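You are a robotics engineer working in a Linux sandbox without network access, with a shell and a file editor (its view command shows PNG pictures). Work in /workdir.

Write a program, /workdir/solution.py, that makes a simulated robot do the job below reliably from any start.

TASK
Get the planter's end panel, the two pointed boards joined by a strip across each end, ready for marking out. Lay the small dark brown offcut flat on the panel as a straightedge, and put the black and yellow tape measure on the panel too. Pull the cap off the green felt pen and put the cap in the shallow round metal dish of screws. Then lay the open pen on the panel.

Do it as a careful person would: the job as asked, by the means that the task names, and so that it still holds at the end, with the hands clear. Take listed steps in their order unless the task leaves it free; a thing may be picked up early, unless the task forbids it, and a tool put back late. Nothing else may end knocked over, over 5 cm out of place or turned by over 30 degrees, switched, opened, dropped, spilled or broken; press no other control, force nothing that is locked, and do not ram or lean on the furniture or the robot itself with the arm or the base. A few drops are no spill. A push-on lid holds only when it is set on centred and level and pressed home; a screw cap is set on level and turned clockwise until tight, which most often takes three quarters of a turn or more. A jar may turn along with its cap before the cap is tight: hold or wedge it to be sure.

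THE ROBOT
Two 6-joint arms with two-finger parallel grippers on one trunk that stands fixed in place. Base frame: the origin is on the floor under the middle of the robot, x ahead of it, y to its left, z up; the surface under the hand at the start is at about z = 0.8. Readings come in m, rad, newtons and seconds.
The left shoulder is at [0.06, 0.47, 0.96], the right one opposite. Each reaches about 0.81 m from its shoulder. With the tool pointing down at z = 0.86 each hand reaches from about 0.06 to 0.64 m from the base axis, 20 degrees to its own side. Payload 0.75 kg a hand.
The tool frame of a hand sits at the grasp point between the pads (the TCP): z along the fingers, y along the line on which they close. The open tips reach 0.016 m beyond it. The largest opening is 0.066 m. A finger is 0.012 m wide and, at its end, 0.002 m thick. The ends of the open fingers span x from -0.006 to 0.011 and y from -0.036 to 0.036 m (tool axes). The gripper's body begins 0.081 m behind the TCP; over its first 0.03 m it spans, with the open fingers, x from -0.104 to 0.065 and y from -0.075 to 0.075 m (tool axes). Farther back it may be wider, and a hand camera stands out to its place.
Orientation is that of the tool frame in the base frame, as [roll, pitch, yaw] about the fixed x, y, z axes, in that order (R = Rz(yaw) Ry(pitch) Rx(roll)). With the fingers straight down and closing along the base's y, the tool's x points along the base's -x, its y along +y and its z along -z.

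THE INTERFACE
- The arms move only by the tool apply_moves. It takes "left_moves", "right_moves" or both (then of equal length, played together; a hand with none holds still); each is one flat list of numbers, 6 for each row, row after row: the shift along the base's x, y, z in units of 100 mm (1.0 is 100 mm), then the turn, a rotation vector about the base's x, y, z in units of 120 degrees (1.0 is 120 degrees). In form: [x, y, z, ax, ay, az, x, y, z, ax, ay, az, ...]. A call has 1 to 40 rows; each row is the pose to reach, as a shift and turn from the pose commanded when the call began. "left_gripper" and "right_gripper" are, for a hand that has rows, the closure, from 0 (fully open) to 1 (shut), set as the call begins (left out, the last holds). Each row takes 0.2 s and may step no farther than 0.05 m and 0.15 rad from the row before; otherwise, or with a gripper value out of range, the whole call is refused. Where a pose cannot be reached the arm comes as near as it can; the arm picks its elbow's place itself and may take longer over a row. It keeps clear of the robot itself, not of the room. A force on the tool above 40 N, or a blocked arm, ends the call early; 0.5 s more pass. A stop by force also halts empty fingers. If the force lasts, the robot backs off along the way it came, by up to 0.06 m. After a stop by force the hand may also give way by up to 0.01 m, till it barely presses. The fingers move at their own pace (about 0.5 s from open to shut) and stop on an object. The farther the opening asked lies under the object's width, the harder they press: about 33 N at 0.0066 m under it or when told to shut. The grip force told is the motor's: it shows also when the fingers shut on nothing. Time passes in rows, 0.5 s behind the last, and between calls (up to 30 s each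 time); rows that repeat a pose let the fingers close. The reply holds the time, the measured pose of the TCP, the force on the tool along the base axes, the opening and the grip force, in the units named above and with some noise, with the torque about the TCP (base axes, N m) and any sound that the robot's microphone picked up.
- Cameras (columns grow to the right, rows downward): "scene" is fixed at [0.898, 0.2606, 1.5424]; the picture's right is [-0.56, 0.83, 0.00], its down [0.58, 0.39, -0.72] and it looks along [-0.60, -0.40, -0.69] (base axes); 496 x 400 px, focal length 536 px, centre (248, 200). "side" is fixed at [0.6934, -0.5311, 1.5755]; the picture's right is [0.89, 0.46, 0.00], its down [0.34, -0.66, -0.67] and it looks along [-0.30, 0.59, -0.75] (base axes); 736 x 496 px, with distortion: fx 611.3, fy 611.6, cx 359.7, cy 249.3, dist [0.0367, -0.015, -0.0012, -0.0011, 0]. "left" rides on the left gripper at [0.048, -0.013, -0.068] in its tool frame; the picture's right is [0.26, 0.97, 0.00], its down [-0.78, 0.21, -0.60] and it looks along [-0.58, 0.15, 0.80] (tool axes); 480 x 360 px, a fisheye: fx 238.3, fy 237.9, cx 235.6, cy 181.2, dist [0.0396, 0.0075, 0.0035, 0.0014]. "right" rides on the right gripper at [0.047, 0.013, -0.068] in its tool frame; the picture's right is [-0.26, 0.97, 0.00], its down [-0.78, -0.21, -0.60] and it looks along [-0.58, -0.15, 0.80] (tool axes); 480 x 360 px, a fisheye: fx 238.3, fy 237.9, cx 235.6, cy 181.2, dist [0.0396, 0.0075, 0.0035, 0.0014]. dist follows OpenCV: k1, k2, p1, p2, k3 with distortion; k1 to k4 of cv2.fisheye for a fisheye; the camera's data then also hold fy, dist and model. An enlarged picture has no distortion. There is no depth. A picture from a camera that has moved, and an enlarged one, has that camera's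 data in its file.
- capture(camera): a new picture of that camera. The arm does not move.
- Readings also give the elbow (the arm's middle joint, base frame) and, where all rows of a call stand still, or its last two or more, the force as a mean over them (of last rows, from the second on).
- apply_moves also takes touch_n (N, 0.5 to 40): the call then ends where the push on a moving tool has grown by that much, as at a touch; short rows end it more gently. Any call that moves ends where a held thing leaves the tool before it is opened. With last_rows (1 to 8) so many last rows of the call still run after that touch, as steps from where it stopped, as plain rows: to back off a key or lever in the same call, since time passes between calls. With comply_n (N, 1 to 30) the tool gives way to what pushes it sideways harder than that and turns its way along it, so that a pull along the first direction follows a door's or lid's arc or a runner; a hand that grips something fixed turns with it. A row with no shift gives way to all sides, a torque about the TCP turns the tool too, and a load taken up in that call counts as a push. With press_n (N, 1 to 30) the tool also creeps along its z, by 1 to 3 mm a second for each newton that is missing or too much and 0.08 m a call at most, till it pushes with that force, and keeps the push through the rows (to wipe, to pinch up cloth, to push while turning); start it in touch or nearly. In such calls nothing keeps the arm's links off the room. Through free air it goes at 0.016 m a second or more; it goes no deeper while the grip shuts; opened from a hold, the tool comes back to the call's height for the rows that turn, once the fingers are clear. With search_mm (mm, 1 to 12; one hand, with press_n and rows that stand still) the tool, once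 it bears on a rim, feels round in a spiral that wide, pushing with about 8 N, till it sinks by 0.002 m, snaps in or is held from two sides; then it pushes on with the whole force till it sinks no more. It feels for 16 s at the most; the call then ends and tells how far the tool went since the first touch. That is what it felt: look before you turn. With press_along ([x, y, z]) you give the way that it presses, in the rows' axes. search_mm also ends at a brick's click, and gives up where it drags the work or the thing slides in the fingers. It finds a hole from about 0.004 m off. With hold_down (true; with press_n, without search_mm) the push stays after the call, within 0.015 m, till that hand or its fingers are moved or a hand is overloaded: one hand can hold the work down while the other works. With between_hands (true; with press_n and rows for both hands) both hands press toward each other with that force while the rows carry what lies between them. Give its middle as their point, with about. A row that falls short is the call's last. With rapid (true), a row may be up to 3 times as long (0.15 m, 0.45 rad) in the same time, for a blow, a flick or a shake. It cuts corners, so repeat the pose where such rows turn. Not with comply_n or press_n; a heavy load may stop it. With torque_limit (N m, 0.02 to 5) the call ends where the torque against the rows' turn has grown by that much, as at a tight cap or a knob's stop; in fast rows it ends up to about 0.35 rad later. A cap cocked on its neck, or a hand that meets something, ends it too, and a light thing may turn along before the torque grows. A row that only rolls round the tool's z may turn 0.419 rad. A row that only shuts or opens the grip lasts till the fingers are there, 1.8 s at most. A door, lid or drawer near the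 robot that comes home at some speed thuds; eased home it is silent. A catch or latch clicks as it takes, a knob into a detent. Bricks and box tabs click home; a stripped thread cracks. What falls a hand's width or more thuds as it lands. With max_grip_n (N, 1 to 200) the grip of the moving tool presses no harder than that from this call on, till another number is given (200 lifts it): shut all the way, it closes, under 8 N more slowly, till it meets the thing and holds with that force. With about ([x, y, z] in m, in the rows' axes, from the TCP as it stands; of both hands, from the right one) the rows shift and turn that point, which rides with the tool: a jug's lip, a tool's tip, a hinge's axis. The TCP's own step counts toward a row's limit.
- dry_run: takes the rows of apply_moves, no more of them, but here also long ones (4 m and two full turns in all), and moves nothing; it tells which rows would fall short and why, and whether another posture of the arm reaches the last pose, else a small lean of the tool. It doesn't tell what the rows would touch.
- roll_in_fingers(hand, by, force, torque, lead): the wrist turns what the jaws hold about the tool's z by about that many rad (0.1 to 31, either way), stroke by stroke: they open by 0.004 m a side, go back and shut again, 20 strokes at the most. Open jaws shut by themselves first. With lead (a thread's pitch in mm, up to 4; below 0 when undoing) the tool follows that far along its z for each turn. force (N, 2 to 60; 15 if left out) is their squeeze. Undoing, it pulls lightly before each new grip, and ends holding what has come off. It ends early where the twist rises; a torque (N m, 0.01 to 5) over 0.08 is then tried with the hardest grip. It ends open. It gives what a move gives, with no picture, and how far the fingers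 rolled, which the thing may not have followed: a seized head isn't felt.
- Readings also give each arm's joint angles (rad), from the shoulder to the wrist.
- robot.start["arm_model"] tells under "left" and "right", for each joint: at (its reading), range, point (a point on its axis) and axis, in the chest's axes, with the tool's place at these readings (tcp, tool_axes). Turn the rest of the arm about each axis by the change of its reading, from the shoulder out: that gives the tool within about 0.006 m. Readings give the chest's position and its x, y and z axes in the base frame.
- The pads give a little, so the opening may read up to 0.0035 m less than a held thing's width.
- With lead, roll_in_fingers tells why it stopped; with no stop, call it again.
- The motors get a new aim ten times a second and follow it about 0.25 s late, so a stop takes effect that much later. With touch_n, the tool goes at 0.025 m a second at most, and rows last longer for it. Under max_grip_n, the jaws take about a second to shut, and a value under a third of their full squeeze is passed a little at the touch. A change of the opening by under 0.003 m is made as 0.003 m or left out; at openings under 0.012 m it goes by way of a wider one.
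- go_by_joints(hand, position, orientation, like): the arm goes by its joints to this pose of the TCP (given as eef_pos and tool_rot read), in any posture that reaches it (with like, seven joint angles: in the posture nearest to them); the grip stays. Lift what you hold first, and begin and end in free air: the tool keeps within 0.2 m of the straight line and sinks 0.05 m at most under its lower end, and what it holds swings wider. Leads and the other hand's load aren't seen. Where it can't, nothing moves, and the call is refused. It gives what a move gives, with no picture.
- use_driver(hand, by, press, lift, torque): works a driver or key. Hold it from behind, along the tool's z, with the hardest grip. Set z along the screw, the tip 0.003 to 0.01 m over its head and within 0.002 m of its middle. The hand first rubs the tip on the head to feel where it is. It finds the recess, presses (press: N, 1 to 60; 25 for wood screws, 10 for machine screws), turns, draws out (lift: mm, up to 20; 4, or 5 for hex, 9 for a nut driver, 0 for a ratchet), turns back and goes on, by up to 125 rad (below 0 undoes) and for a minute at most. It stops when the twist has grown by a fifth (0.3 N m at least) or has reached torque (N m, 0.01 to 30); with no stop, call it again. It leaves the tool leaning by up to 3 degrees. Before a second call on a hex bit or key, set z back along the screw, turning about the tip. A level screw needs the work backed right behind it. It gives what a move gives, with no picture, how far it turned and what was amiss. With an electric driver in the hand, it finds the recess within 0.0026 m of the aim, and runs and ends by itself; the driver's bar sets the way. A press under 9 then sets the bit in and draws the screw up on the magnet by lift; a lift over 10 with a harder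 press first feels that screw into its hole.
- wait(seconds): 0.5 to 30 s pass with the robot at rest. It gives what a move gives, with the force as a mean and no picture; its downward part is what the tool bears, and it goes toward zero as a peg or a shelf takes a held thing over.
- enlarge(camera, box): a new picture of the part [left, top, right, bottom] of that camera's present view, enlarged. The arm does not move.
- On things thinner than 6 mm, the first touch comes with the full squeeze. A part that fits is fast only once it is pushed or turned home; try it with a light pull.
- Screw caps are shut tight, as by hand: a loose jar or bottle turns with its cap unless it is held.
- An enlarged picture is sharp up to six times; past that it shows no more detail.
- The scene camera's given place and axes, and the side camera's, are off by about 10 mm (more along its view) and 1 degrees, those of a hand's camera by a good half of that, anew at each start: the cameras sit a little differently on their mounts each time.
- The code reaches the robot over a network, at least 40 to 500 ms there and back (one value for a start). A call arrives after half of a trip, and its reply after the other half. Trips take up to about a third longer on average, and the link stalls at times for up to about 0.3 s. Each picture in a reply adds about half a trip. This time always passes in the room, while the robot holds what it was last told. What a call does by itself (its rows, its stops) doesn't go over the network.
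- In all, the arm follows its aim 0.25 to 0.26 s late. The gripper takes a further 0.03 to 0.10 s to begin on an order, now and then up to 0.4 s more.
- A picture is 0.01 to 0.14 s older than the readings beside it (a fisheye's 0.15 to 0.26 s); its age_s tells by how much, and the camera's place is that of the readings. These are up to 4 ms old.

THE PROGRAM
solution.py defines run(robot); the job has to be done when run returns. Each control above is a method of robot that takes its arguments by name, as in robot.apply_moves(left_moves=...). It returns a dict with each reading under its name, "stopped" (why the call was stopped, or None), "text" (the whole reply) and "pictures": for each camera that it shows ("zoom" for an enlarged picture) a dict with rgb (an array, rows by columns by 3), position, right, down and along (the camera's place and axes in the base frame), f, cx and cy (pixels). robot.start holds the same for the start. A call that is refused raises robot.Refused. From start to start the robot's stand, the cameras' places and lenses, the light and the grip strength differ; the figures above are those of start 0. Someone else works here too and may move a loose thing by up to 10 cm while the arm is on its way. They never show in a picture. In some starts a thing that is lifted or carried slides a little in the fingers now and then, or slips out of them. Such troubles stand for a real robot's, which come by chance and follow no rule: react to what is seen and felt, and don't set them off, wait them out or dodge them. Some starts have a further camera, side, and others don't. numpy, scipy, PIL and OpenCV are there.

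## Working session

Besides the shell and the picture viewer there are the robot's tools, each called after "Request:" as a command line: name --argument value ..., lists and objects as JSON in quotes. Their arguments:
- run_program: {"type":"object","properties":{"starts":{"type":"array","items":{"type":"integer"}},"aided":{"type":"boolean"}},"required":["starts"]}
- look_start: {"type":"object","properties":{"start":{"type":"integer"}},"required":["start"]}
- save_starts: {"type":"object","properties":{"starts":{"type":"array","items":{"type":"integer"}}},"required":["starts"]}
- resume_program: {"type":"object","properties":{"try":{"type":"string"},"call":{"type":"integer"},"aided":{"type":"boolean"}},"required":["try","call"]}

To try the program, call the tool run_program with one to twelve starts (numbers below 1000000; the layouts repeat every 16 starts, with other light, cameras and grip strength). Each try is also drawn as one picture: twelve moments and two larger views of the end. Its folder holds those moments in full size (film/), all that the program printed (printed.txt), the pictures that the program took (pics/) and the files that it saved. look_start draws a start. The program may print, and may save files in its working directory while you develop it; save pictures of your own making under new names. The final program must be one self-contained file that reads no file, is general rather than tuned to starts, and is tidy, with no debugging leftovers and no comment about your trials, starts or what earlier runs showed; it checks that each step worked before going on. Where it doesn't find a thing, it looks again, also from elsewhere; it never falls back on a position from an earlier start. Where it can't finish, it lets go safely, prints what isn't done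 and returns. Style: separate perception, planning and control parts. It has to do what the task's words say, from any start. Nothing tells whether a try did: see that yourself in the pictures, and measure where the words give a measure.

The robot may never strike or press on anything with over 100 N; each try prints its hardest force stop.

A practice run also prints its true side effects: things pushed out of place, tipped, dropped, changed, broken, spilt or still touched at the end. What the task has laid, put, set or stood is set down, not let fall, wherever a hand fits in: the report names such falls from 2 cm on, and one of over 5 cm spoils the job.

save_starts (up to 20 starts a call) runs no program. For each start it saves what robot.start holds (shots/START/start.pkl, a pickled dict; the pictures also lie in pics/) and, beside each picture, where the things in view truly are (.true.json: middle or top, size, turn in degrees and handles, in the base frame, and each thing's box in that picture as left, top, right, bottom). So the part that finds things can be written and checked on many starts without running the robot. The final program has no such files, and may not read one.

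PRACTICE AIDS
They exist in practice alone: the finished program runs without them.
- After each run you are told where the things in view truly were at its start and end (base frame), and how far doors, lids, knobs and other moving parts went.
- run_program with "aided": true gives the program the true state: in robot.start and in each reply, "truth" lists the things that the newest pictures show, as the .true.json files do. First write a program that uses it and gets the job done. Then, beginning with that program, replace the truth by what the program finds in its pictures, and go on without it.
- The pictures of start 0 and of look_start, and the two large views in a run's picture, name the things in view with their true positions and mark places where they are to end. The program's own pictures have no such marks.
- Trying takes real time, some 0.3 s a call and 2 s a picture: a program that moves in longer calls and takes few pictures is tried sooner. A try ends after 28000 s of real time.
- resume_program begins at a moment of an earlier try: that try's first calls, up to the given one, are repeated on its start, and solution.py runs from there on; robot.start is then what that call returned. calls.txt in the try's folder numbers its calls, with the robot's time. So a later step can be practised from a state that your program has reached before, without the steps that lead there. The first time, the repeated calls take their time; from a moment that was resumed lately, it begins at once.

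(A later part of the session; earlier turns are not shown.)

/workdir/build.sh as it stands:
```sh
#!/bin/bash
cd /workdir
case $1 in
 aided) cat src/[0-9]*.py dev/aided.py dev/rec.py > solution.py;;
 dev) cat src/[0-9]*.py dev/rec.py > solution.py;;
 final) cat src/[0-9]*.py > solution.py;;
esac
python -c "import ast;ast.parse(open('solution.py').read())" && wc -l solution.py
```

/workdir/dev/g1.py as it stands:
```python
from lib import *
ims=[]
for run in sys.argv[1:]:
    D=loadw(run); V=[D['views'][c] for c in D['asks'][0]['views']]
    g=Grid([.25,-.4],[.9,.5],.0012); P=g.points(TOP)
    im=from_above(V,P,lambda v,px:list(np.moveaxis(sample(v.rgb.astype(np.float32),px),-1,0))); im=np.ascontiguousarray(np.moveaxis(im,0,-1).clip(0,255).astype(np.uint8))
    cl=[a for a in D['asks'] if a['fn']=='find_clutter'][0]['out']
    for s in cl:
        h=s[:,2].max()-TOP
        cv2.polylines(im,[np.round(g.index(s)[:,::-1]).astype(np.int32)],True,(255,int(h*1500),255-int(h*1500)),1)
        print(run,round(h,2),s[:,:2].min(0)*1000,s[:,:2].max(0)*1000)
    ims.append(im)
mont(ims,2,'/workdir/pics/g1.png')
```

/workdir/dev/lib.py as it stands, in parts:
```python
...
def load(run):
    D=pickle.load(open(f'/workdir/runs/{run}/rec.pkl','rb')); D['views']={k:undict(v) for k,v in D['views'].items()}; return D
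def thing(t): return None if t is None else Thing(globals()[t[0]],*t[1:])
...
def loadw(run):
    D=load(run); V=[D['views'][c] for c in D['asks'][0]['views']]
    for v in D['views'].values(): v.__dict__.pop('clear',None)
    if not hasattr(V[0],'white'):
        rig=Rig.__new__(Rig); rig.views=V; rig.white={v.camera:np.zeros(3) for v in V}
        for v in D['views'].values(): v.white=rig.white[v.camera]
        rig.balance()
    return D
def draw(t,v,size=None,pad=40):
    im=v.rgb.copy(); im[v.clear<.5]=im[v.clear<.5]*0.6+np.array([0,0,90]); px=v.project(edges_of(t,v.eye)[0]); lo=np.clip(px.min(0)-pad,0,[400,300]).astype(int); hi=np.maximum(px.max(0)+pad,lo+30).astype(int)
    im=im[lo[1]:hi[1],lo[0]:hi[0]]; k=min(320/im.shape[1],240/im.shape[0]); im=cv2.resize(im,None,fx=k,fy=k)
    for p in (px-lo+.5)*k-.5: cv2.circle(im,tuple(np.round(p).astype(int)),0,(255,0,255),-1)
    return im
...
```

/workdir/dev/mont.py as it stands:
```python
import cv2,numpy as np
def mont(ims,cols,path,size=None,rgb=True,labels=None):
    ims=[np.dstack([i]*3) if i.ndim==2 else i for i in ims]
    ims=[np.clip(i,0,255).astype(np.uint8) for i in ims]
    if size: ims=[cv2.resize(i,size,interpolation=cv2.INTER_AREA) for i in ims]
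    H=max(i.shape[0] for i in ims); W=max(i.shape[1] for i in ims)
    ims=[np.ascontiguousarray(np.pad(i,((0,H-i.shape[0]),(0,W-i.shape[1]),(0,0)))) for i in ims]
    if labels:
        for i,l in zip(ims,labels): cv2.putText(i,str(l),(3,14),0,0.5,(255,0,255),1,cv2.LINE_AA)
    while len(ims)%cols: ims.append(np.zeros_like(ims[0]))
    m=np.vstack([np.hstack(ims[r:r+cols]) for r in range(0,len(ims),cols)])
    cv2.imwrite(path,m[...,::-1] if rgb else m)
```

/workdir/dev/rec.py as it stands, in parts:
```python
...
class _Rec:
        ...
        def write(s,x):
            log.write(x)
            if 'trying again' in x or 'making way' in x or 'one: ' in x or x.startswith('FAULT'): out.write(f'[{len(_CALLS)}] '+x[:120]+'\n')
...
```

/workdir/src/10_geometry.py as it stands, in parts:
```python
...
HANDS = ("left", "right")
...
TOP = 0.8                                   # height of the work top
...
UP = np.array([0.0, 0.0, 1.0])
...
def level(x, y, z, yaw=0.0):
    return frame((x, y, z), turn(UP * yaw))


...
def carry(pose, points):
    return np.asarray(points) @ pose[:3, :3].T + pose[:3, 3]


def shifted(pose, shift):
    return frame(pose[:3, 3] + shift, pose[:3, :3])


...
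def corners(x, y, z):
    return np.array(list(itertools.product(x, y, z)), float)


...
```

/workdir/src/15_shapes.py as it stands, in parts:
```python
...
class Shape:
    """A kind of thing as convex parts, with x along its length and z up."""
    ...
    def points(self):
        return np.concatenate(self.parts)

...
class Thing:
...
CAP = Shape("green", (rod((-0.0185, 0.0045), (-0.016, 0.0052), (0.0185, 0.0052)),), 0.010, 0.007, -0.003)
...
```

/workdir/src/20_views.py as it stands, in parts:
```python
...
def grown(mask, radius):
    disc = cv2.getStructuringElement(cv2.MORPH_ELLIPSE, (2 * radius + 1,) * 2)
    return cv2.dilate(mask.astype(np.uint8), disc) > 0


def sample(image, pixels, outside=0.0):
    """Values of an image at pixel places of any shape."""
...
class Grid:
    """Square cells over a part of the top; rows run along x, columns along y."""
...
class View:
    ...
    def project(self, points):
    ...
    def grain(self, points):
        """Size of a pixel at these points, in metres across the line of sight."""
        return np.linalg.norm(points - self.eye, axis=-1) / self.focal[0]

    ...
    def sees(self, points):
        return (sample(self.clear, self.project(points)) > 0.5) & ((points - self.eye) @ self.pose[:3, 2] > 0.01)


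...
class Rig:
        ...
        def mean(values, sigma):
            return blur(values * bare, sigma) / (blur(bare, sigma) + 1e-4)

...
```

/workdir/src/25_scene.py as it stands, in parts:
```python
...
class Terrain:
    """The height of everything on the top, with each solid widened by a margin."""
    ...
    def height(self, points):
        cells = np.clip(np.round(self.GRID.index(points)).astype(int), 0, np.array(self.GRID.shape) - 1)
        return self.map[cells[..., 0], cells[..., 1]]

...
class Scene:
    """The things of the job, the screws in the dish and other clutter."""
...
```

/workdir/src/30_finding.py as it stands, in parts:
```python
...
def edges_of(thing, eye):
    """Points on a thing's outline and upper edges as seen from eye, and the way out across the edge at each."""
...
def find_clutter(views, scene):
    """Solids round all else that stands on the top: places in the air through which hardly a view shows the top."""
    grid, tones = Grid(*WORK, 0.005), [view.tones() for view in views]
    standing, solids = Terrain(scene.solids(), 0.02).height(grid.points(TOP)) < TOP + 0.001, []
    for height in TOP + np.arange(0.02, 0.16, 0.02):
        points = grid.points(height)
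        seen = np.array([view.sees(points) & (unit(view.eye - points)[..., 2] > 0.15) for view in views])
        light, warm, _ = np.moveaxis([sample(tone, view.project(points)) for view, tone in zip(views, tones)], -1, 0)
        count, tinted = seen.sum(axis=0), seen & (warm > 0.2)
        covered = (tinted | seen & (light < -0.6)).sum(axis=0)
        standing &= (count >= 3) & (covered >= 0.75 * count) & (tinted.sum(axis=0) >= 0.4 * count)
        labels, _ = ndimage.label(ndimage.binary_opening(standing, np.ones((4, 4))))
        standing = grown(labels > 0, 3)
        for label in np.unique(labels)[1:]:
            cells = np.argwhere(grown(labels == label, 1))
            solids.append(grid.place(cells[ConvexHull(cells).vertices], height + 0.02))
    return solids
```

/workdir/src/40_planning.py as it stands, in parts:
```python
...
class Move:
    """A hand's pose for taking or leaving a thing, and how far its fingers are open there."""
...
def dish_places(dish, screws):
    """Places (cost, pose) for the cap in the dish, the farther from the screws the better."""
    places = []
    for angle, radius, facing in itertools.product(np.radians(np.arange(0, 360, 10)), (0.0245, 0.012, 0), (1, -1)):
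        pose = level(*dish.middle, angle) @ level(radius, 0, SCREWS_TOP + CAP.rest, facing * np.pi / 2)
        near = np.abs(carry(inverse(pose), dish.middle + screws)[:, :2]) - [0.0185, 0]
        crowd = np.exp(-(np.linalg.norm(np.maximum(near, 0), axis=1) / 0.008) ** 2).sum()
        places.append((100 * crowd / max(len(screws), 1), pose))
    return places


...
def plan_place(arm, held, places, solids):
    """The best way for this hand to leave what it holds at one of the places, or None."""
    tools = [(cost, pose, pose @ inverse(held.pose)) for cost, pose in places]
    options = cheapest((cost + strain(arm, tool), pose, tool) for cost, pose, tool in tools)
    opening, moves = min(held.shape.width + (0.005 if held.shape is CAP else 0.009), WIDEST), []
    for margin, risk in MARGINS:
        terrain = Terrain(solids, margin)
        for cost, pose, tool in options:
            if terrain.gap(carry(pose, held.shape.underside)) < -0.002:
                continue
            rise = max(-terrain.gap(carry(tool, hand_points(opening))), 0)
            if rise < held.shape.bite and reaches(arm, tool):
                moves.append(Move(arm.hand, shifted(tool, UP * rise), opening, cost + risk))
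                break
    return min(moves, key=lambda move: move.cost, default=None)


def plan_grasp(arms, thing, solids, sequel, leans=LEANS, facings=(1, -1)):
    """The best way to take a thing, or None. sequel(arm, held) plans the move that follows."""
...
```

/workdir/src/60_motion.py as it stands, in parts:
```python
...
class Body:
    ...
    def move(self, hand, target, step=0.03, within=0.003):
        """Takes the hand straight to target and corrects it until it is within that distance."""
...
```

View /workdir/pics/g1.png

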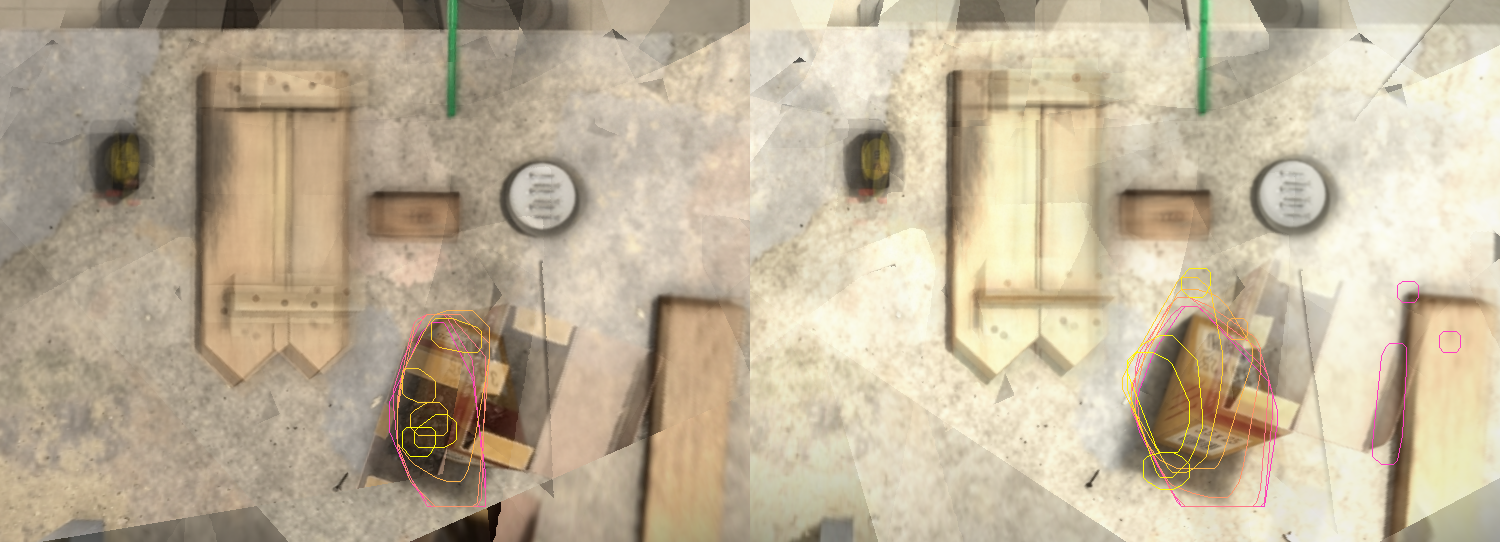

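```bash
cd /workdir; python - <<'E'
import json,glob
seen={}
for f in sorted(glob.glob('shots/0/pics/*.true.json')+glob.glob('shots/3/pics/*.true.json')):
    d=json.load(open(f)); 
    L=d if isinstance(d,list) else d.get('things',d)
    for t in (L if isinstance(L,list) else L.values()):
        n=t.get('name',t.get('what'))
        if n not in seen: seen[n]=1; print(f[:12],{k:v for k,v in t.items() if k!='box'})
E
for s in 16 17 18 20 21 22 23 24 26 27; do echo "== $s"; grep -E " find |trying|making|!call" runs/011_start$s/log.txt | grep -v "] #[0-6] " | grep -v "heard: pop" | cut -c1-110; done
```

```text
shots/0/pics {'name': 'dark offcut', 'centre': [0.5, 0.1, 0.81], 'size': [0.102, 0.05, 0.021], 'yaw': -90.0, 'tilt': 0, 'foot_top_z': [0.8, 0.821]}
shots/0/pics {'name': 'planter end panel', 'centre': [0.52, -0.07, 0.819], 'size': [0.373, 0.179, 0.036], 'yaw': 0.0, 'tilt': 0, 'foot_top_z': [0.8, 0.837]}
shots/0/pics {'name': 'tape measure', 'centre': [0.44, -0.25, 0.827], 'size': [0.069, 0.034, 0.054], 'yaw': 0.0, 'tilt': 0, 'foot_top_z': [0.8, 0.854]}
shots/0/pics {'name': 'felt pen', 'centre': [0.32, 0.142, 0.804], 'size': [0.009, 0.008, 0.13], 'yaw': -91.0, 'tilt': 90, 'foot_top_z': [0.798, 0.81]}
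shots/0/pics {'name': 'tape lock', 'centre': [0.478, -0.25, 0.833], 'handles': [[0.481, -0.25, 0.834]], 'moves': 'slides', 'axis': [0.0, 0.0, 1.0], 'now': -0.0, 'shut_open': [0.0, 0.008]}
shots/0/pics {'name': 'tape hook', 'centre': [0.45, -0.25, 0.806], 'handles': [[0.476, -0.25, 0.805]], 'moves': 'slides', 'axis': [1.0, 0.0, -0.02], 'now': -0.0, 'shut_open': [0.0, 0.056]}
shots/0/pics {'name': 'pen cap', 'centre': [0.261, 0.142, 0.805], 'size': [0.012, 0.01, 0.037], 'yaw': -91.0, 'tilt': 90, 'foot_top_z': [0.797, 0.812]}
shots/0/pics {'name': 'wood screw', 'centre': [0.455, 0.249, 0.807], 'size': [0.008, 0.008, 0.032], 'yaw': -12.0, 'tilt': 86, 'foot_top_z': [0.8, 0.813]}
shots/0/pics {'name': 'screw dish', 'centre': [0.48, 0.25, 0.808], 'size': [0.092, 0.09, 0.015], 'yaw': -90.0, 'tilt': 0, 'foot_top_z': [0.8, 0.815]}
shots/0/pics {'name': 'wood chip', 'centre': [0.628, -0.222, 0.801], 'size': [0.009, 0.006, 0.002], 'yaw': -30.0, 'tilt': 0, 'foot_top_z': [0.8, 0.802]}
shots/0/pics {'name': 'brown screw box left flap', 'centre': [0.648, 0.164, 0.91], 'handles': [[0.656, 0.161, 0.91]], 'moves': 'turns', 'axis': [-0.32, -0.95, 0.0], 'pivot': [0.636, 0.168, 0.908], 'now': 6.0, 'shut_open': [0.0, 110.0]}
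shots/3/pics {'name': 'brown screw box lock tab', 'centre': [0.703, 0.112, 0.912], 'handles': [[0.704, 0.117, 0.913]], 'moves': 'turns', 'axis': [0.95, -0.32, 0.0], 'pivot': [0.7, 0.105, 0.908], 'now': 22.0, 'shut_open': [-89.0, 110.0]}
shots/3/pics {'name': 'brown screw box', 'centre': [0.713, 0.142, 0.854], 'size': [0.161, 0.077, 0.108], 'yaw': -18.0, 'tilt': 0, 'foot_top_z': [0.8, 0.908]}
== 16
  [94] #17 find offcut 4 -> OFFCUT [456.7 -18.6 829.5] yaw -1.1 pitch -0 c=0.67 s=0.72/3.5 0.5s
  [94] #21 find tape 4 -> TAPE_LYING2 [ 448.  -262.8  816.8] yaw -176.1 pitch 1 c=0.47 s=0.56/1.1 2.0s
  [103] #22 find tape 4 -> TAPE_STANDING [ 443.3 -251.8  827. ] yaw -0.7 pitch 0 c=0.67 s=0.68/3.8 1.5s
  [147] #35 find tape 4 -> TAPE_STANDING [ 532.3 -135.   846. ] yaw -0.8 pitch 0 c=0.74 s=0.75/3.8 1.5s
  [209] #56 find cap 3 -> CAP [484.6 272.1 809.2] yaw 179.4 pitch 0 c=0.84 s=0.84/3.0 0.3s
  [237] #68 find open pen 4 -> BARREL [468.5 -77.6 823.3] yaw 179.9 pitch -0 c=0.88 s=0.90/3.4 0.5s
== 17
  [57] #10 find offcut 3 -> OFFCUT [493.6 173.4 810.5] yaw 88.8 pitch 0 c=0.83 s=0.91/1.4 0.6s
  [101] #23 find offcut 4 -> OFFCUT [505.6  30.5 829.5] yaw -0.8 pitch 0 c=0.75 s=0.80/3.9 0.7s
  [150] #39 find tape 4 -> TAPE_STANDING [581.2 -86.  846. ] yaw 0.8 pitch 0 c=0.68 s=0.71/3.3 1.4s
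  [223] #60 find cap 3 -> CAP [536.6 323.7 809.2] yaw 179.5 pitch -0 c=0.82 s=0.83/3.0 0.3s
  [252] #72 find open pen 4 -> BARREL [519.  -38.9 823.3] yaw 179.9 pitch -0 c=0.63 s=0.63/3.3 0.5s
  [261] #85 find open pen 4 -> BARREL [458.9 -39.5 823.3] yaw -0.1 pitch 0 c=0.97 s=0.97/0.5 0.5s
  [266] #92 find open pen 4 -> BARREL [519.4 -38.9 823.3] yaw -179.7 pitch -0 c=0.41 s=0.41/3.0 0.4s
  [274] #93 find open pen 4 -> BARREL [518.6 -39.1 823.3] yaw -180.0 pitch -0 c=0.68 s=0.69/3.7 0.5s
  [279] #100 find open pen 4 -> BARREL [519.4 -38.9 823.3] yaw -179.7 pitch -0 c=0.41 s=0.41/3.0 0.4s
  [289] #101 find open pen 4 -> BARREL [519.  -38.9 823.3] yaw 179.9 pitch -0 c=0.63 s=0.63/3.2 0.5s
== 18
  [92] #17 find offcut 4 -> OFFCUT [454.5  35.5 829.5] yaw -0.6 pitch -0 c=0.79 s=0.83/3.8 0.8s
  [142] #38 find tape 4 -> TAPE_STANDING [531.1 -82.7 846. ] yaw 0.1 pitch 0 c=0.67 s=0.71/3.8 1.3s
  [218] #64 find cap 4 -> CAP [486.  326.7 809.2] yaw 0.3 pitch -0 c=0.85 s=0.86/4.0 0.3s
  [255] #82 find open pen 4 -> BARREL [466.7 -22.8 823.3] yaw -178.9 pitch -0 c=0.80 s=0.82/3.8 0.5s
== 20
  [94] #17 find offcut 4 -> OFFCUT [503.7  33.4 829.5] yaw -0.0 pitch -0 c=0.80 s=0.81/4.0 0.5s
  [137] #33 find tape 4 -> TAPE_STANDING [579.7 -82.2 846. ] yaw 3.5 pitch 0 c=0.62 s=0.63/3.8 1.3s
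  [213] #59 find cap 4 -> CAP [535.4 327.3 809.2] yaw 0.0 pitch -0 c=0.82 s=0.83/4.0 0.3s
  [243] #71 find open pen 4 -> BARREL [516.5 -34.3 823.3] yaw -178.9 pitch -0 c=0.79 s=0.81/3.7 0.5s
== 21
  [90] #17 find offcut 4 -> OFFCUT [447.8  29.8 829.5] yaw -0.3 pitch -0 c=0.84 s=0.86/3.1 0.5s
  [134] #33 find tape 4 -> TAPE_STANDING [523.8 -89.4 846. ] yaw 0.2 pitch 0 c=0.76 s=0.76/3.7 1.3s
  [195] #54 find cap 3 -> CAP [477.  320.3 809.2] yaw 0.6 pitch -0 c=0.85 s=0.85/3.0 0.3s
  [226] #66 find open pen 4 -> BARREL [460.4 -30.9 823.3] yaw 179.5 pitch -0 c=0.92 s=0.92/3.8 0.5s
== 22
  [54] #11 find tape 3 -> TAPE_STANDING [ 439.6 -253.   827. ] yaw 6.2 pitch 0 c=0.55 s=0.60/1.3 1.2s
  [74] #22 find tape 3 -> TAPE_STANDING [ 441.5 -250.1  827. ] yaw -0.7 pitch 0 c=0.57 s=0.59/2.0 1.8s
  [105] #29 find offcut 4 -> OFFCUT [449.8 -17.9 829.5] yaw -0.4 pitch -0 c=0.80 s=0.85/3.6 0.8s
  [151] #45 find tape 4 -> TAPE_STANDING [ 529.8 -135.7  846. ] yaw 0.9 pitch 0 c=0.57 s=0.59/3.8 1.5s
  [222] #71 find cap 3 -> CAP [475.7 273.  809.2] yaw 7.1 pitch -0 c=0.83 s=0.84/3.0 0.3s
  [232] #82 find tape 3 -> TAPE_STANDING [ 530.2 -135.9  846. ] yaw 0.9 pitch 0 c=0.35 s=0.35/2.1 1.6s
  [247] #83 find tape 4 -> TAPE_STANDING [ 530.  -135.5  846. ] yaw 0.0 pitch -0 c=0.45 s=0.45/4.0 2.0s
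  [272] #85 find open pen 4 -> BARREL [466.3 -79.1 823.3] yaw 179.5 pitch -0 c=0.78 s=0.79/3.6 0.5s
== 23
  [102] #17 find offcut 4 -> OFFCUT [499.7  31.6 829.5] yaw -0.6 pitch -0 c=0.81 s=0.86/3.9 0.5s
  [154] #33 find tape 4 -> TAPE_STANDING [576.4 -83.1 846. ] yaw 1.4 pitch 0 c=0.77 s=0.77/2.8 1.4s
  [218] #54 find cap 3 -> CAP [531.2 321.9 809.2] yaw 0.3 pitch -0 c=0.80 s=0.83/3.0 0.3s
  [247] #66 find open pen 4 -> BARREL [512.9 -36.2 823.3] yaw 179.4 pitch -0 c=0.67 s=0.69/3.4 0.5s
== 24
  [91] #17 find offcut 4 -> OFFCUT [447.5  34.3 829.5] yaw -0.2 pitch -0 c=0.90 s=0.91/3.4 0.9s
  [138] #33 find tape 4 -> TAPE_STANDING [522.2 -84.8 846. ] yaw 1.7 pitch 0 c=0.74 s=0.77/3.9 1.3s
  [201] #54 find cap 3 -> CAP [479.2 324.2 809.2] yaw 179.1 pitch -0 c=0.86 s=0.88/3.0 0.3s
  [234] #66 find open pen 4 -> BARREL [460.7 -23.2 823.3] yaw -179.2 pitch 0 c=0.85 s=0.85/3.8 0.5s
== 26
  [103] #22 find offcut 4 -> OFFCUT [504.3  39.2 829.5] yaw -0.2 pitch -0 c=0.77 s=0.84/3.9 0.5s
  [150] #38 find tape 4 -> TAPE_STANDING [570.9 -77.9 846. ] yaw 0.6 pitch 0 c=0.70 s=0.73/3.1 1.6s
  [220] #64 find cap 4 -> CAP [538.6 331.6 809.2] yaw 174.5 pitch -0 c=0.83 s=0.85/4.0 0.3s
  [252] #76 find open pen 4 -> BARREL [518.6 -31.9 823.3] yaw -179.5 pitch -0 c=0.79 s=0.79/2.8 0.5s
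== 27
  [68] #16 find tape 3 -> TAPE_STANDING [ 434.  -198.1  827. ] yaw -178.9 pitch 0 c=0.45 s=0.47/1.6 1.5s
  [76] #17 find tape 4 -> TAPE_STANDING [ 442.3 -198.   827. ] yaw -0.8 pitch 0 c=0.66 s=0.66/3.6 1.3s
  [102] #19 find offcut 4 -> OFFCUT [453.4  34.3 829.5] yaw 0.2 pitch -0 c=0.82 s=0.85/3.8 0.8s
  [147] #35 find tape 4 -> TAPE_STANDING [529.4 -82.1 846. ] yaw 1.6 pitch -0 c=0.66 s=0.66/3.8 1.4s
  [220] #61 find cap 4 -> CAP [488.9 326.7 809.2] yaw 175.9 pitch -0 c=0.85 s=0.85/4.0 0.3s
  [250] #73 find open pen 4 -> BARREL [466.7 -25.7 823.3] yaw 179.2 pitch 0 c=0.87 s=0.87/3.9 0.5s
```

```bash
cd /workdir/dev; cat > g2.py <<'E'
from lib import *
ims=[];labs=[]
for run in sys.argv[1:]:
    D=loadw(run); dish=thing(D['asks'][1]['out'])
    g=Grid(dish.middle-.055,dish.middle+.055,.0006); P=g.points(TOP+.007)
    L=[(c,v) for c,v in D['views'].items() if v.sees(P).mean()>.55 and (v.camera in HANDS and v.grain(dish.middle)<.0013 or c>46)]
    for c,v in L[-16:]:
        ims.append(sample(v.rgb,v.project(P))); labs.append(f'{run[-2:]} {c} {v.camera}')
mont(ims,8,'/workdir/pics/g2.png',labels=labs)
E
python g2.py 011_start24 010_start10; grep -n -A12 "confirm_held CAP" ../runs/011_start24/log.txt | cut -c1-160
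```

```text
111:  [183] #49 confirm_held CAP 2 -> None s=0.95/0.3 0.2s
112-  [183] #51 confirm DISH 2 -> DISH [477.5 301.3 800. ] yaw -0.0 pitch 0 c=0.61 d=2.2 s=0.53/1.2 0.0s
113-[184] move left [476. 326. 853.] yaw -0 lean 31 miss [-0.1  0.3  3.7] 0.5deg n=1 F=[-2.9, 0.9, 4.5] w=0.0088 t=325.1
114-[189] lower left [476. 325. 829.] yaw -0 lean 30 miss [-0.1 -1.1 -0.7] 0.4deg n=6 F=[1.3, -2.9, 6.2] w=0.0088 t=330.3
115-[190] grip left [476. 325. 828.] yaw -0 lean 30  n=1 F=[1.1, -2.1, 5.7] w=0.0149 t=331.6
116-[192] move left [477. 326. 849.] yaw -0 lean 30 miss [1.1 0.5 1.4] 0.1deg n=2 F=[4.7, -1.6, -6.6] w=0.0149 t=334.5
117-[193] move left [478. 326. 884.] yaw 0 lean 31 miss [ 0.6  0.8 -0.5] 0.6deg n=1 F=[0.0, -0.2, -9.4] w=0.0149 t=336.1
118-[194] move left [469. 360. 930.] yaw -55 lean 0 miss [1.3 0.4 4.3] 0.5deg n=1 F=[-15.3, 3.5, -2.9] w=0.0149 t=340.6
119-[195] grip left [469. 360. 930.] yaw -55 lean 1  n=1 F=[-4.9, 0.7, 2.8] w=0.0655 t=341.8
120-[198] move left [442. 328. 925.] yaw 16 lean 0 miss [ 0.9  1.  -1.3] 0.1deg n=1 F=[14.4, -3.6, -1.0] w=0.0655 t=347.4
121-  [201] #54 find cap 3 -> CAP [479.2 324.2 809.2] yaw 179.1 pitch -0 c=0.86 s=0.88/3.0 0.3s
122-  [201] #56 confirm DISH 3 -> DISH [476.2 300.4 800. ] yaw -0.0 pitch 0 c=0.61 d=1.6 s=0.58/2.2 0.0s
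123-  [201] #59 confirm CAP 3 -> CAP [479.2 324.2 809.2] yaw 179.2 pitch -0 c=0.86 d=0.0 s=0.86/3.0 0.0s
```

View /workdir/pics/g2.png

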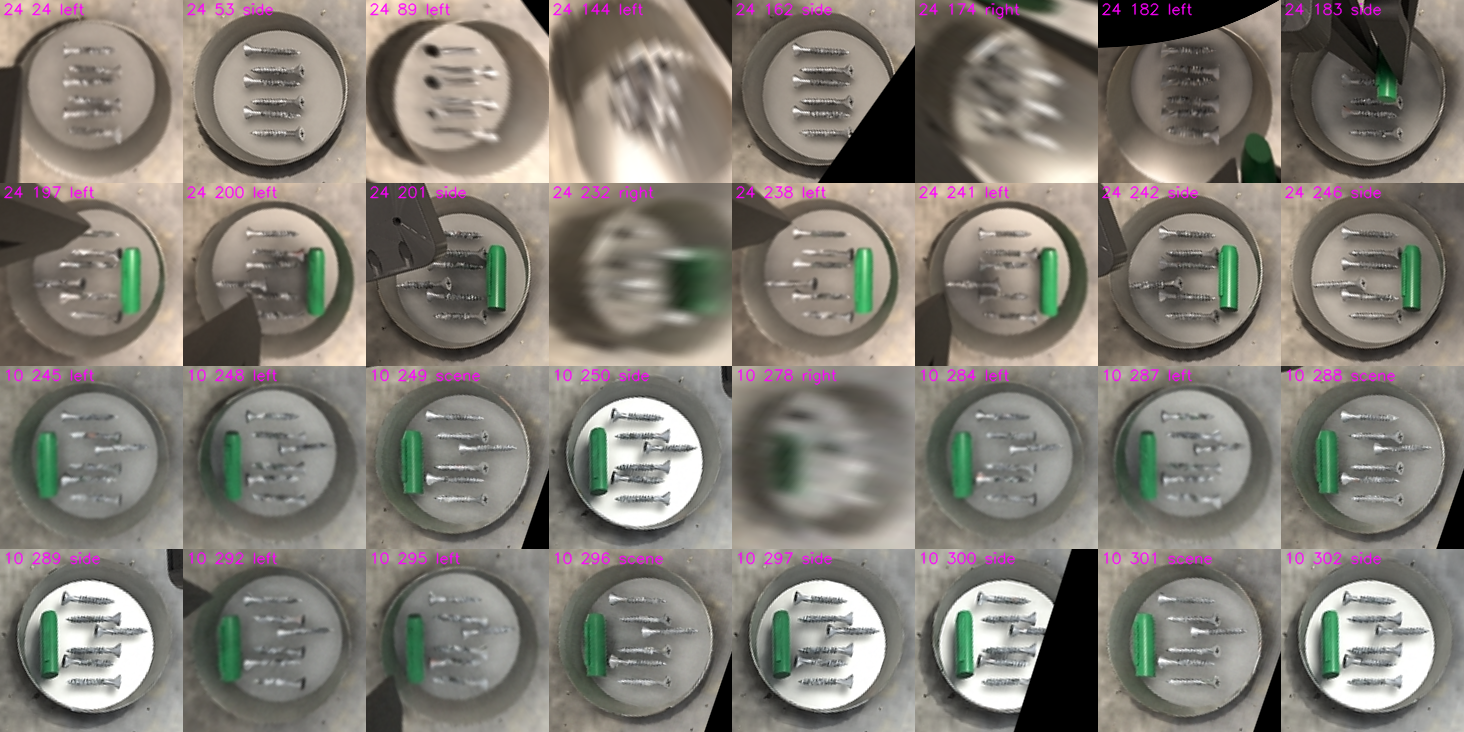

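```bash
cd /workdir; sed -n '183,192p' runs/011_start24/calls.txt | cut -c1-200; cat > solution.py <<'E'
def show(robot,tag):
    r=robot.capture(camera='side'); r=robot.capture(camera='left')
    print(tag,[(t['name'][-5:],t['centre'],t.get('yaw')) for t in r['truth'] if t['name'] in('wood screw','pen cap')])
def run(robot):
    show(robot,'before')
    robot.apply_moves(left_moves=[0]*18,left_gripper=1-0.015/0.066)
    show(robot,'opened')
E
```

```text
183 323.5 s enlarge
184 325.1 s apply_moves
185 326.1 s apply_moves
186 327.2 s apply_moves
187 328.2 s apply_moves
188 329.3 s apply_moves
189 330.3 s apply_moves
190 331.6 s apply_moves
191 333.4 s apply_moves
192 334.5 s apply_moves
```

Request:
resume_program --try "011_start24" --call 189 --aided true

```text
start 24: the program ran to its end; ended at 333 s after 5 calls; force stops 0; side effects: pen is still touched; picture: runs/012_start24/film.png
truly, at the start (base frame, m): dark offcut middle [0.5, 0.15, 0.81], turned -90.0 degrees; planter end panel middle [0.52, -0.02, 0.819], turned 0.0 degrees; tape measure middle [0.44, -0.2, 0.827], turned 0.0 degrees; felt pen middle [0.32, 0.192, 0.804], turned -91.0 degrees; tape lock middle [0.478, -0.2, 0.833], slid to -0.0 (shut 0.0, open 0.008); pen cap middle [0.261, 0.192, 0.805], turned -91.0 degrees; wood screw middle [0.455, 0.299, 0.807], turned -12.0 degrees; wood screw middle [0.474, 0.299, 0.807], turned -12.0 degrees; wood screw middle [0.467, 0.301, 0.807], turned 168.0 degrees; screw dish middle [0.48, 0.3, 0.808], turned -90.0 degrees; wood screw middle [0.493, 0.299, 0.807], turned -12.0 degrees; wood screw middle [0.486, 0.301, 0.807], turned 168.0 degrees; wood screw middle [0.505, 0.301, 0.807], turned 168.0 degrees; brown screw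 box left flap middle [0.648, 0.214, 0.91], turned to 6.0 degrees (shut 0.0, open 110.0); brown screw box lock tab middle [0.703, 0.162, 0.912], turned to 22.0 degrees (shut -89.0, open 110.0)
truly, at the end (base frame, m): dark offcut middle [0.452, 0.034, 0.829], turned 0.0 degrees; planter end panel middle [0.52, -0.02, 0.819], turned 0.0 degrees; tape measure middle [0.526, -0.084, 0.845], turned 1.0 degrees; felt pen middle [0.374, 0.168, 0.833], turned 162.0 degrees; pen cap middle [0.483, 0.324, 0.809], turned -95.0 degrees; wood screw middle [0.467, 0.301, 0.807], turned 168.0 degrees; screw dish middle [0.48, 0.3, 0.808], turned -90.0 degrees; wood screw middle [0.505, 0.301, 0.807], turned 168.0 degrees; wood screw middle [0.474, 0.299, 0.807], turned -12.0 degrees; wood screw middle [0.493, 0.299, 0.807], turned -12.0 degrees; wood screw middle [0.455, 0.299, 0.807], turned -12.0 degrees; wood screw middle [0.486, 0.279, 0.807], turned 170.0 degrees; wood chip middle [0.619, 0.417, 0.801], turned 25.0 degrees; brown screw box left flap middle [0.648, 0.214, 0.91], turned to 6.0 degrees (shut 0.0, open 110.0); brown screw box middle [0.713, 0.192, 0.854], turned -18.0 degrees; brown screw box lid middle [0.738, 0.27, 0.913], turned to 177.2 degrees (shut 0.0, open 170.0)
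truly, parts that move: tape lock slides from 0 (shut) to 8 (open) mm: -0 at the start, -0 to -0 on the way, -0 at the end; brown screw box left flap turns from 0 (shut) to 110 (open) degrees: 6 at the start, 6 to 6 on the way, 6 at the end; brown screw box lock tab turns from -89 (shut) to 110 (open) degrees: 22 at the start, 22 to 22 on the way, 22 at the end; brown screw box lid turns from 0 (shut) to 170 (open) degrees: 177.2 at the start, 177.2 to 177.2 on the way, 177.2 at the end; brown screw box right flap turns from 0 (shut) to 110 (open) degrees: 14 at the start, 14 to 14 on the way, 14 at the end
before [('n cap', [0.483, 0.324, 0.822], -95.0), ('screw', [0.486, 0.301, 0.807], 168.0), ('screw', [0.467, 0.301, 0.807], 168.0), ('screw', [0.505, 0.301, 0.807], 168.0), ('screw', [0.474, 0.299, 0.807], -12.0), ('screw', [0.493, 0.299, 0.807], -12.0), ('screw', [0.455, 0.299, 0.807], -12.0)]
opened [('n cap', [0.483, 0.324, 0.809], -95.0), ('screw', [0.467, 0.301, 0.807], 168.0), ('screw', [0.505, 0.301, 0.807], 168.0), ('screw', [0.474, 0.299, 0.807], -12.0), ('screw', [0.493, 0.299, 0.807], -12.0), ('screw', [0.455, 0.299, 0.807], -12.0), ('screw', [0.486, 0.279, 0.807], 170.0)]
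```

```bash
cd /workdir; cat > solution.py <<'E'
def show(robot,tag):
    r=robot.capture(camera='left')
    print(tag,[(t['centre'],t.get('yaw')) for t in r['truth'] if t['name'] in('wood screw','pen cap')],r['left_eef_pos'])
def run(robot):
    robot.apply_moves(left_moves=[0,.04,0,0,0,0]*3)
    show(robot,'before')
    robot.apply_moves(left_moves=[0]*18,left_gripper=1-0.015/0.066)
    show(robot,'opened')
E
```

```text
(no output)
```

Request:
resume_program --try "011_start24" --call 189 --aided true

```text
start 24: the program crashed; ended at 332 s after 2 calls; force stops 0; side effects: pen is still touched; pen/cap is still touched; picture: runs/013_start24/film.png
truly, at the start (base frame, m): dark offcut middle [0.5, 0.15, 0.81], turned -90.0 degrees; planter end panel middle [0.52, -0.02, 0.819], turned 0.0 degrees; tape measure middle [0.44, -0.2, 0.827], turned 0.0 degrees; felt pen middle [0.32, 0.192, 0.804], turned -91.0 degrees; tape lock middle [0.478, -0.2, 0.833], slid to -0.0 (shut 0.0, open 0.008); pen cap middle [0.261, 0.192, 0.805], turned -91.0 degrees; wood screw middle [0.455, 0.299, 0.807], turned -12.0 degrees; wood screw middle [0.474, 0.299, 0.807], turned -12.0 degrees; wood screw middle [0.467, 0.301, 0.807], turned 168.0 degrees; screw dish middle [0.48, 0.3, 0.808], turned -90.0 degrees; wood screw middle [0.493, 0.299, 0.807], turned -12.0 degrees; wood screw middle [0.486, 0.301, 0.807], turned 168.0 degrees; wood screw middle [0.505, 0.301, 0.807], turned 168.0 degrees; brown screw box left flap middle [0.648, 0.214, 0.91], turned to 6.0 degrees (shut 0.0, open 110.0); brown screw box lock tab middle [0.703, 0.162, 0.912], turned to 22.0 degrees (shut -89.0, open 110.0)
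truly, at the end (base frame, m): dark offcut middle [0.452, 0.034, 0.829], turned 0.0 degrees; planter end panel middle [0.52, -0.02, 0.819], turned 0.0 degrees; tape measure middle [0.526, -0.084, 0.845], turned 1.0 degrees; felt pen middle [0.374, 0.168, 0.833], turned 162.0 degrees; pen cap middle [0.483, 0.328, 0.821], turned -95.0 degrees; wood screw middle [0.486, 0.301, 0.807], turned 168.0 degrees; wood screw middle [0.467, 0.301, 0.807], turned 168.0 degrees; screw dish middle [0.48, 0.3, 0.808], turned -90.0 degrees; wood screw middle [0.505, 0.301, 0.807], turned 168.0 degrees; wood screw middle [0.474, 0.299, 0.807], turned -12.0 degrees; wood screw middle [0.493, 0.299, 0.807], turned -12.0 degrees; wood screw middle [0.455, 0.299, 0.807], turned -12.0 degrees; wood chip middle [0.619, 0.417, 0.801], turned 25.0 degrees; brown screw box left flap middle [0.648, 0.214, 0.91], turned to 6.0 degrees (shut 0.0, open 110.0); brown screw box middle [0.713, 0.192, 0.854], turned -18.0 degrees; brown screw box lid middle [0.738, 0.27, 0.913], turned to 177.2 degrees (shut 0.0, open 170.0)
truly, parts that move: tape lock slides from 0 (shut) to 8 (open) mm: -0 at the start, -0 to -0 on the way, -0 at the end; brown screw box left flap turns from 0 (shut) to 110 (open) degrees: 6 at the start, 6 to 6 on the way, 6 at the end; brown screw box lock tab turns from -89 (shut) to 110 (open) degrees: 22 at the start, 22 to 22 on the way, 22 at the end; brown screw box lid turns from 0 (shut) to 170 (open) degrees: 177.2 at the start, 177.2 to 177.2 on the way, 177.2 at the end
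Traceback (most recent call last):
  File "solution.py", line 6, in run
    show(robot,'before')
    ~~~~^^^^^^^^^^^^^^^^
  File "solution.py", line 3, in show
    print(tag,[(t['centre'],t.get('yaw')) for t in r['truth'] if t['name'] in('wood screw','pen cap')],r['left_eef_pos'])
                                                                                                       ~^^^^^^^^^^^^^^^^
KeyError: 'left_eef_pos'
```

```bash
cd /workdir; sed -i "s/,r\['left_eef_pos'\]//" solution.py; cat solution.py | head -3
```

```text
def show(robot,tag):
    r=robot.capture(camera='left')
    print(tag,[(t['centre'],t.get('yaw')) for t in r['truth'] if t['name'] in('wood screw','pen cap')])
```

Request:
resume_program --try "011_start24" --call 189 --aided true

```text
start 24: the program ran to its end; ended at 333 s after 4 calls; force stops 0; side effects: pen is still touched; picture: runs/014_start24/film.png
truly, at the start (base frame, m): dark offcut middle [0.5, 0.15, 0.81], turned -90.0 degrees; planter end panel middle [0.52, -0.02, 0.819], turned 0.0 degrees; tape measure middle [0.44, -0.2, 0.827], turned 0.0 degrees; felt pen middle [0.32, 0.192, 0.804], turned -91.0 degrees; tape lock middle [0.478, -0.2, 0.833], slid to -0.0 (shut 0.0, open 0.008); pen cap middle [0.261, 0.192, 0.805], turned -91.0 degrees; wood screw middle [0.455, 0.299, 0.807], turned -12.0 degrees; wood screw middle [0.474, 0.299, 0.807], turned -12.0 degrees; wood screw middle [0.467, 0.301, 0.807], turned 168.0 degrees; screw dish middle [0.48, 0.3, 0.808], turned -90.0 degrees; wood screw middle [0.493, 0.299, 0.807], turned -12.0 degrees; wood screw middle [0.486, 0.301, 0.807], turned 168.0 degrees; wood screw middle [0.505, 0.301, 0.807], turned 168.0 degrees; brown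 screw box left flap middle [0.648, 0.214, 0.91], turned to 6.0 degrees (shut 0.0, open 110.0); brown screw box lock tab middle [0.703, 0.162, 0.912], turned to 22.0 degrees (shut -89.0, open 110.0)
truly, at the end (base frame, m): dark offcut middle [0.452, 0.034, 0.829], turned 0.0 degrees; planter end panel middle [0.52, -0.02, 0.819], turned 0.0 degrees; tape measure middle [0.526, -0.084, 0.845], turned 1.0 degrees; felt pen middle [0.374, 0.168, 0.833], turned 162.0 degrees; pen cap middle [0.484, 0.329, 0.809], turned -94.0 degrees; wood screw middle [0.486, 0.3, 0.807], turned 168.0 degrees; wood screw middle [0.467, 0.301, 0.807], turned 168.0 degrees; screw dish middle [0.48, 0.3, 0.808], turned -90.0 degrees; wood screw middle [0.505, 0.301, 0.807], turned 168.0 degrees; wood screw middle [0.474, 0.3, 0.807], turned -12.0 degrees; wood screw middle [0.493, 0.3, 0.807], turned -12.0 degrees; wood screw middle [0.456, 0.3, 0.807], turned -12.0 degrees; wood chip middle [0.619, 0.417, 0.801], turned 25.0 degrees; brown screw box left flap middle [0.648, 0.214, 0.91], turned to 6.0 degrees (shut 0.0, open 110.0); brown screw box middle [0.713, 0.192, 0.854], turned -18.0 degrees; brown screw box lid middle [0.738, 0.27, 0.913], turned to 177.2 degrees (shut 0.0, open 170.0)
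truly, parts that move: tape lock slides from 0 (shut) to 8 (open) mm: -0 at the start, -0 to -0 on the way, -0 at the end; brown screw box left flap turns from 0 (shut) to 110 (open) degrees: 6 at the start, 6 to 6 on the way, 6 at the end; brown screw box lock tab turns from -89 (shut) to 110 (open) degrees: 22 at the start, 22 to 22 on the way, 22 at the end; brown screw box lid turns from 0 (shut) to 170 (open) degrees: 177.2 at the start, 177.2 to 177.2 on the way, 177.2 at the end
before [([0.484, 0.328, 0.821], -95.0), ([0.486, 0.301, 0.807], 168.0), ([0.467, 0.301, 0.807], 168.0), ([0.505, 0.301, 0.807], 168.0), ([0.474, 0.299, 0.807], -12.0), ([0.493, 0.299, 0.807], -12.0), ([0.455, 0.299, 0.807], -12.0)]
opened [([0.484, 0.329, 0.809], -94.0), ([0.486, 0.3, 0.807], 168.0), ([0.467, 0.301, 0.807], 168.0), ([0.505, 0.301, 0.807], 168.0), ([0.474, 0.3, 0.807], -12.0), ([0.493, 0.3, 0.807], -12.0), ([0.456, 0.3, 0.807], -12.0)]
```

```bash
cd /workdir; python - <<'E'
p='src/40_planning.py'; s=open(p).read()
s=s.replace("(0.0245, 0.012, 0)","(0.027, 0.013, 0)")
s=s.replace("""                moves.append(Move(arm.hand, shifted(tool, UP * rise), opening, cost + risk))
                break
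    return min(moves, key=lambda move: move.cost, default=None)


def plan_grasp""","""                moves.append(Move(arm.hand, shifted(tool, UP * rise), opening, cost + risk + rise / 0.0015))
                break
    return min(moves, key=lambda move: move.cost, default=None)


def plan_grasp""")
s=s.replace("(0.005 if held.shape is CAP else 0.009)","(0.004 if held.shape is CAP else 0.009)")
open(p,'w').write(s)
p='src/30_finding.py'; s=open(p).read()
s=s.replace("standing = grown(labels > 0, 3)","standing = labels > 0")
open(p,'w').write(s)
E
./build.sh dev
cd dev; python g1.py 011_start19 011_start25 >/dev/null; cat > g3.py <<'E'
from lib import *
box=lambda o: carry(level(.713+o[0],.142+o[1],TOP,np.radians(-18)),corners((-.0805,.0805),(-.0385,.0385),(0,.108)))
for run in sorted(glob.glob('/workdir/runs/01[01]_*')):
    run=run.split('/')[-1]; D=loadw(run); V=[D['views'][c] for c in D['asks'][0]['views']]
    sc=Scene(); sc.things={a['args'][0]:thing(a['out']) for a in D['asks'][:6] if a['fn']=='find'}
    o=sc.things['panel'].middle-[.52,-.07,0]; cl=find_clutter(V,sc); T=Terrain(cl)
    B=Terrain([box(o)]); P=Terrain.GRID.points(0.)[::3,::3]; P=P[P[...,0]<.68+o[0]]
    tb,te=B.height(P)>.9,T.height(P)>.9
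    d=lambda a,b: KDTree(P[b][:,:2]).query(P[a][:,:2])[0].max()*1000 if a.any() and b.any() else -1
    print(run,len(V),'n',len(cl),'missed by %.0f mm, over by %.0f mm'%(d(tb,te),d(te,tb)),'top %.2f'%T.map.max(),'low missed %.0f'%d(tb,T.height(P)>.81))
E
python g3.py
```

```text
1767 solution.py
010_start10 14 n 11 missed by -1 mm, over by -1 mm top 0.92 low missed 54
010_start11 14 n 8 missed by 57 mm, over by 21 mm top 0.96 low missed 54
010_start12 14 n 15 missed by 63 mm, over by 3 mm top 0.96 low missed 43
010_start14 14 n 14 missed by -1 mm, over by -1 mm top 0.92 low missed 54
010_start2 14 n 14 missed by 70 mm, over by 9 mm top 0.92 low missed 28
010_start8 14 n 12 missed by 59 mm, over by 18 mm top 0.94 low missed 39
011_start16 14 n 9 missed by 69 mm, over by 12 mm top 0.94 low missed 40
011_start17 14 n 9 missed by -1 mm, over by -1 mm top 0.96 low missed 60
011_start18 14 n 14 missed by -1 mm, over by -1 mm top 0.92 low missed 57
011_start19 14 n 8 missed by 66 mm, over by 12 mm top 0.94 low missed 55
011_start20 14 n 9 missed by 57 mm, over by 15 mm top 0.96 low missed 55
011_start21 14 n 10 missed by -1 mm, over by -1 mm top 0.94 low missed 46
011_start22 14 n 16 missed by 59 mm, over by 18 mm top 0.98 low missed 50
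011_start23 14 n 8 missed by 60 mm, over by 7 mm top 0.92 low missed 60
011_start24 14 n 8 missed by -1 mm, over by -1 mm top 0.94 low missed 57
011_start25 14 n 13 missed by 40 mm, over by 30 mm top 0.98 low missed 28
011_start26 14 n 12 missed by 57 mm, over by 15 mm top 0.96 low missed 47
011_start27 14 n 11 missed by -1 mm, over by -1 mm top 0.92 low missed 57
```

```bash
cd /workdir/dev; cat > g4.py <<'E'
from lib import *
CARTON=Shape('card',(corners((-.0805,.0805),(-.0385,.0385),(0,.108)),))
ims=[];labs=[]
for run in sys.argv[1:]:
    D=loadw(run); V=[D['views'][c] for c in D['asks'][0]['views']]
    o=thing(D['asks'][0]['out']).middle-[.52,-.07,0]
    t=Thing(CARTON,level(.713+o[0],.142+o[1],TOP,np.radians(-18)))
    for v in V:
        if v.sees(edges_of(t,v.eye)[0]).mean()>.4:
            ims.append(draw(t,v,pad=50)); labs.append(f'{run[-2:]} {v.call} {v.camera}')
mont(ims[:20],5,'/workdir/pics/g4.png',labels=labs)
E
python g4.py 011_start19 011_start25 011_start20
```

```text
(no output)
```

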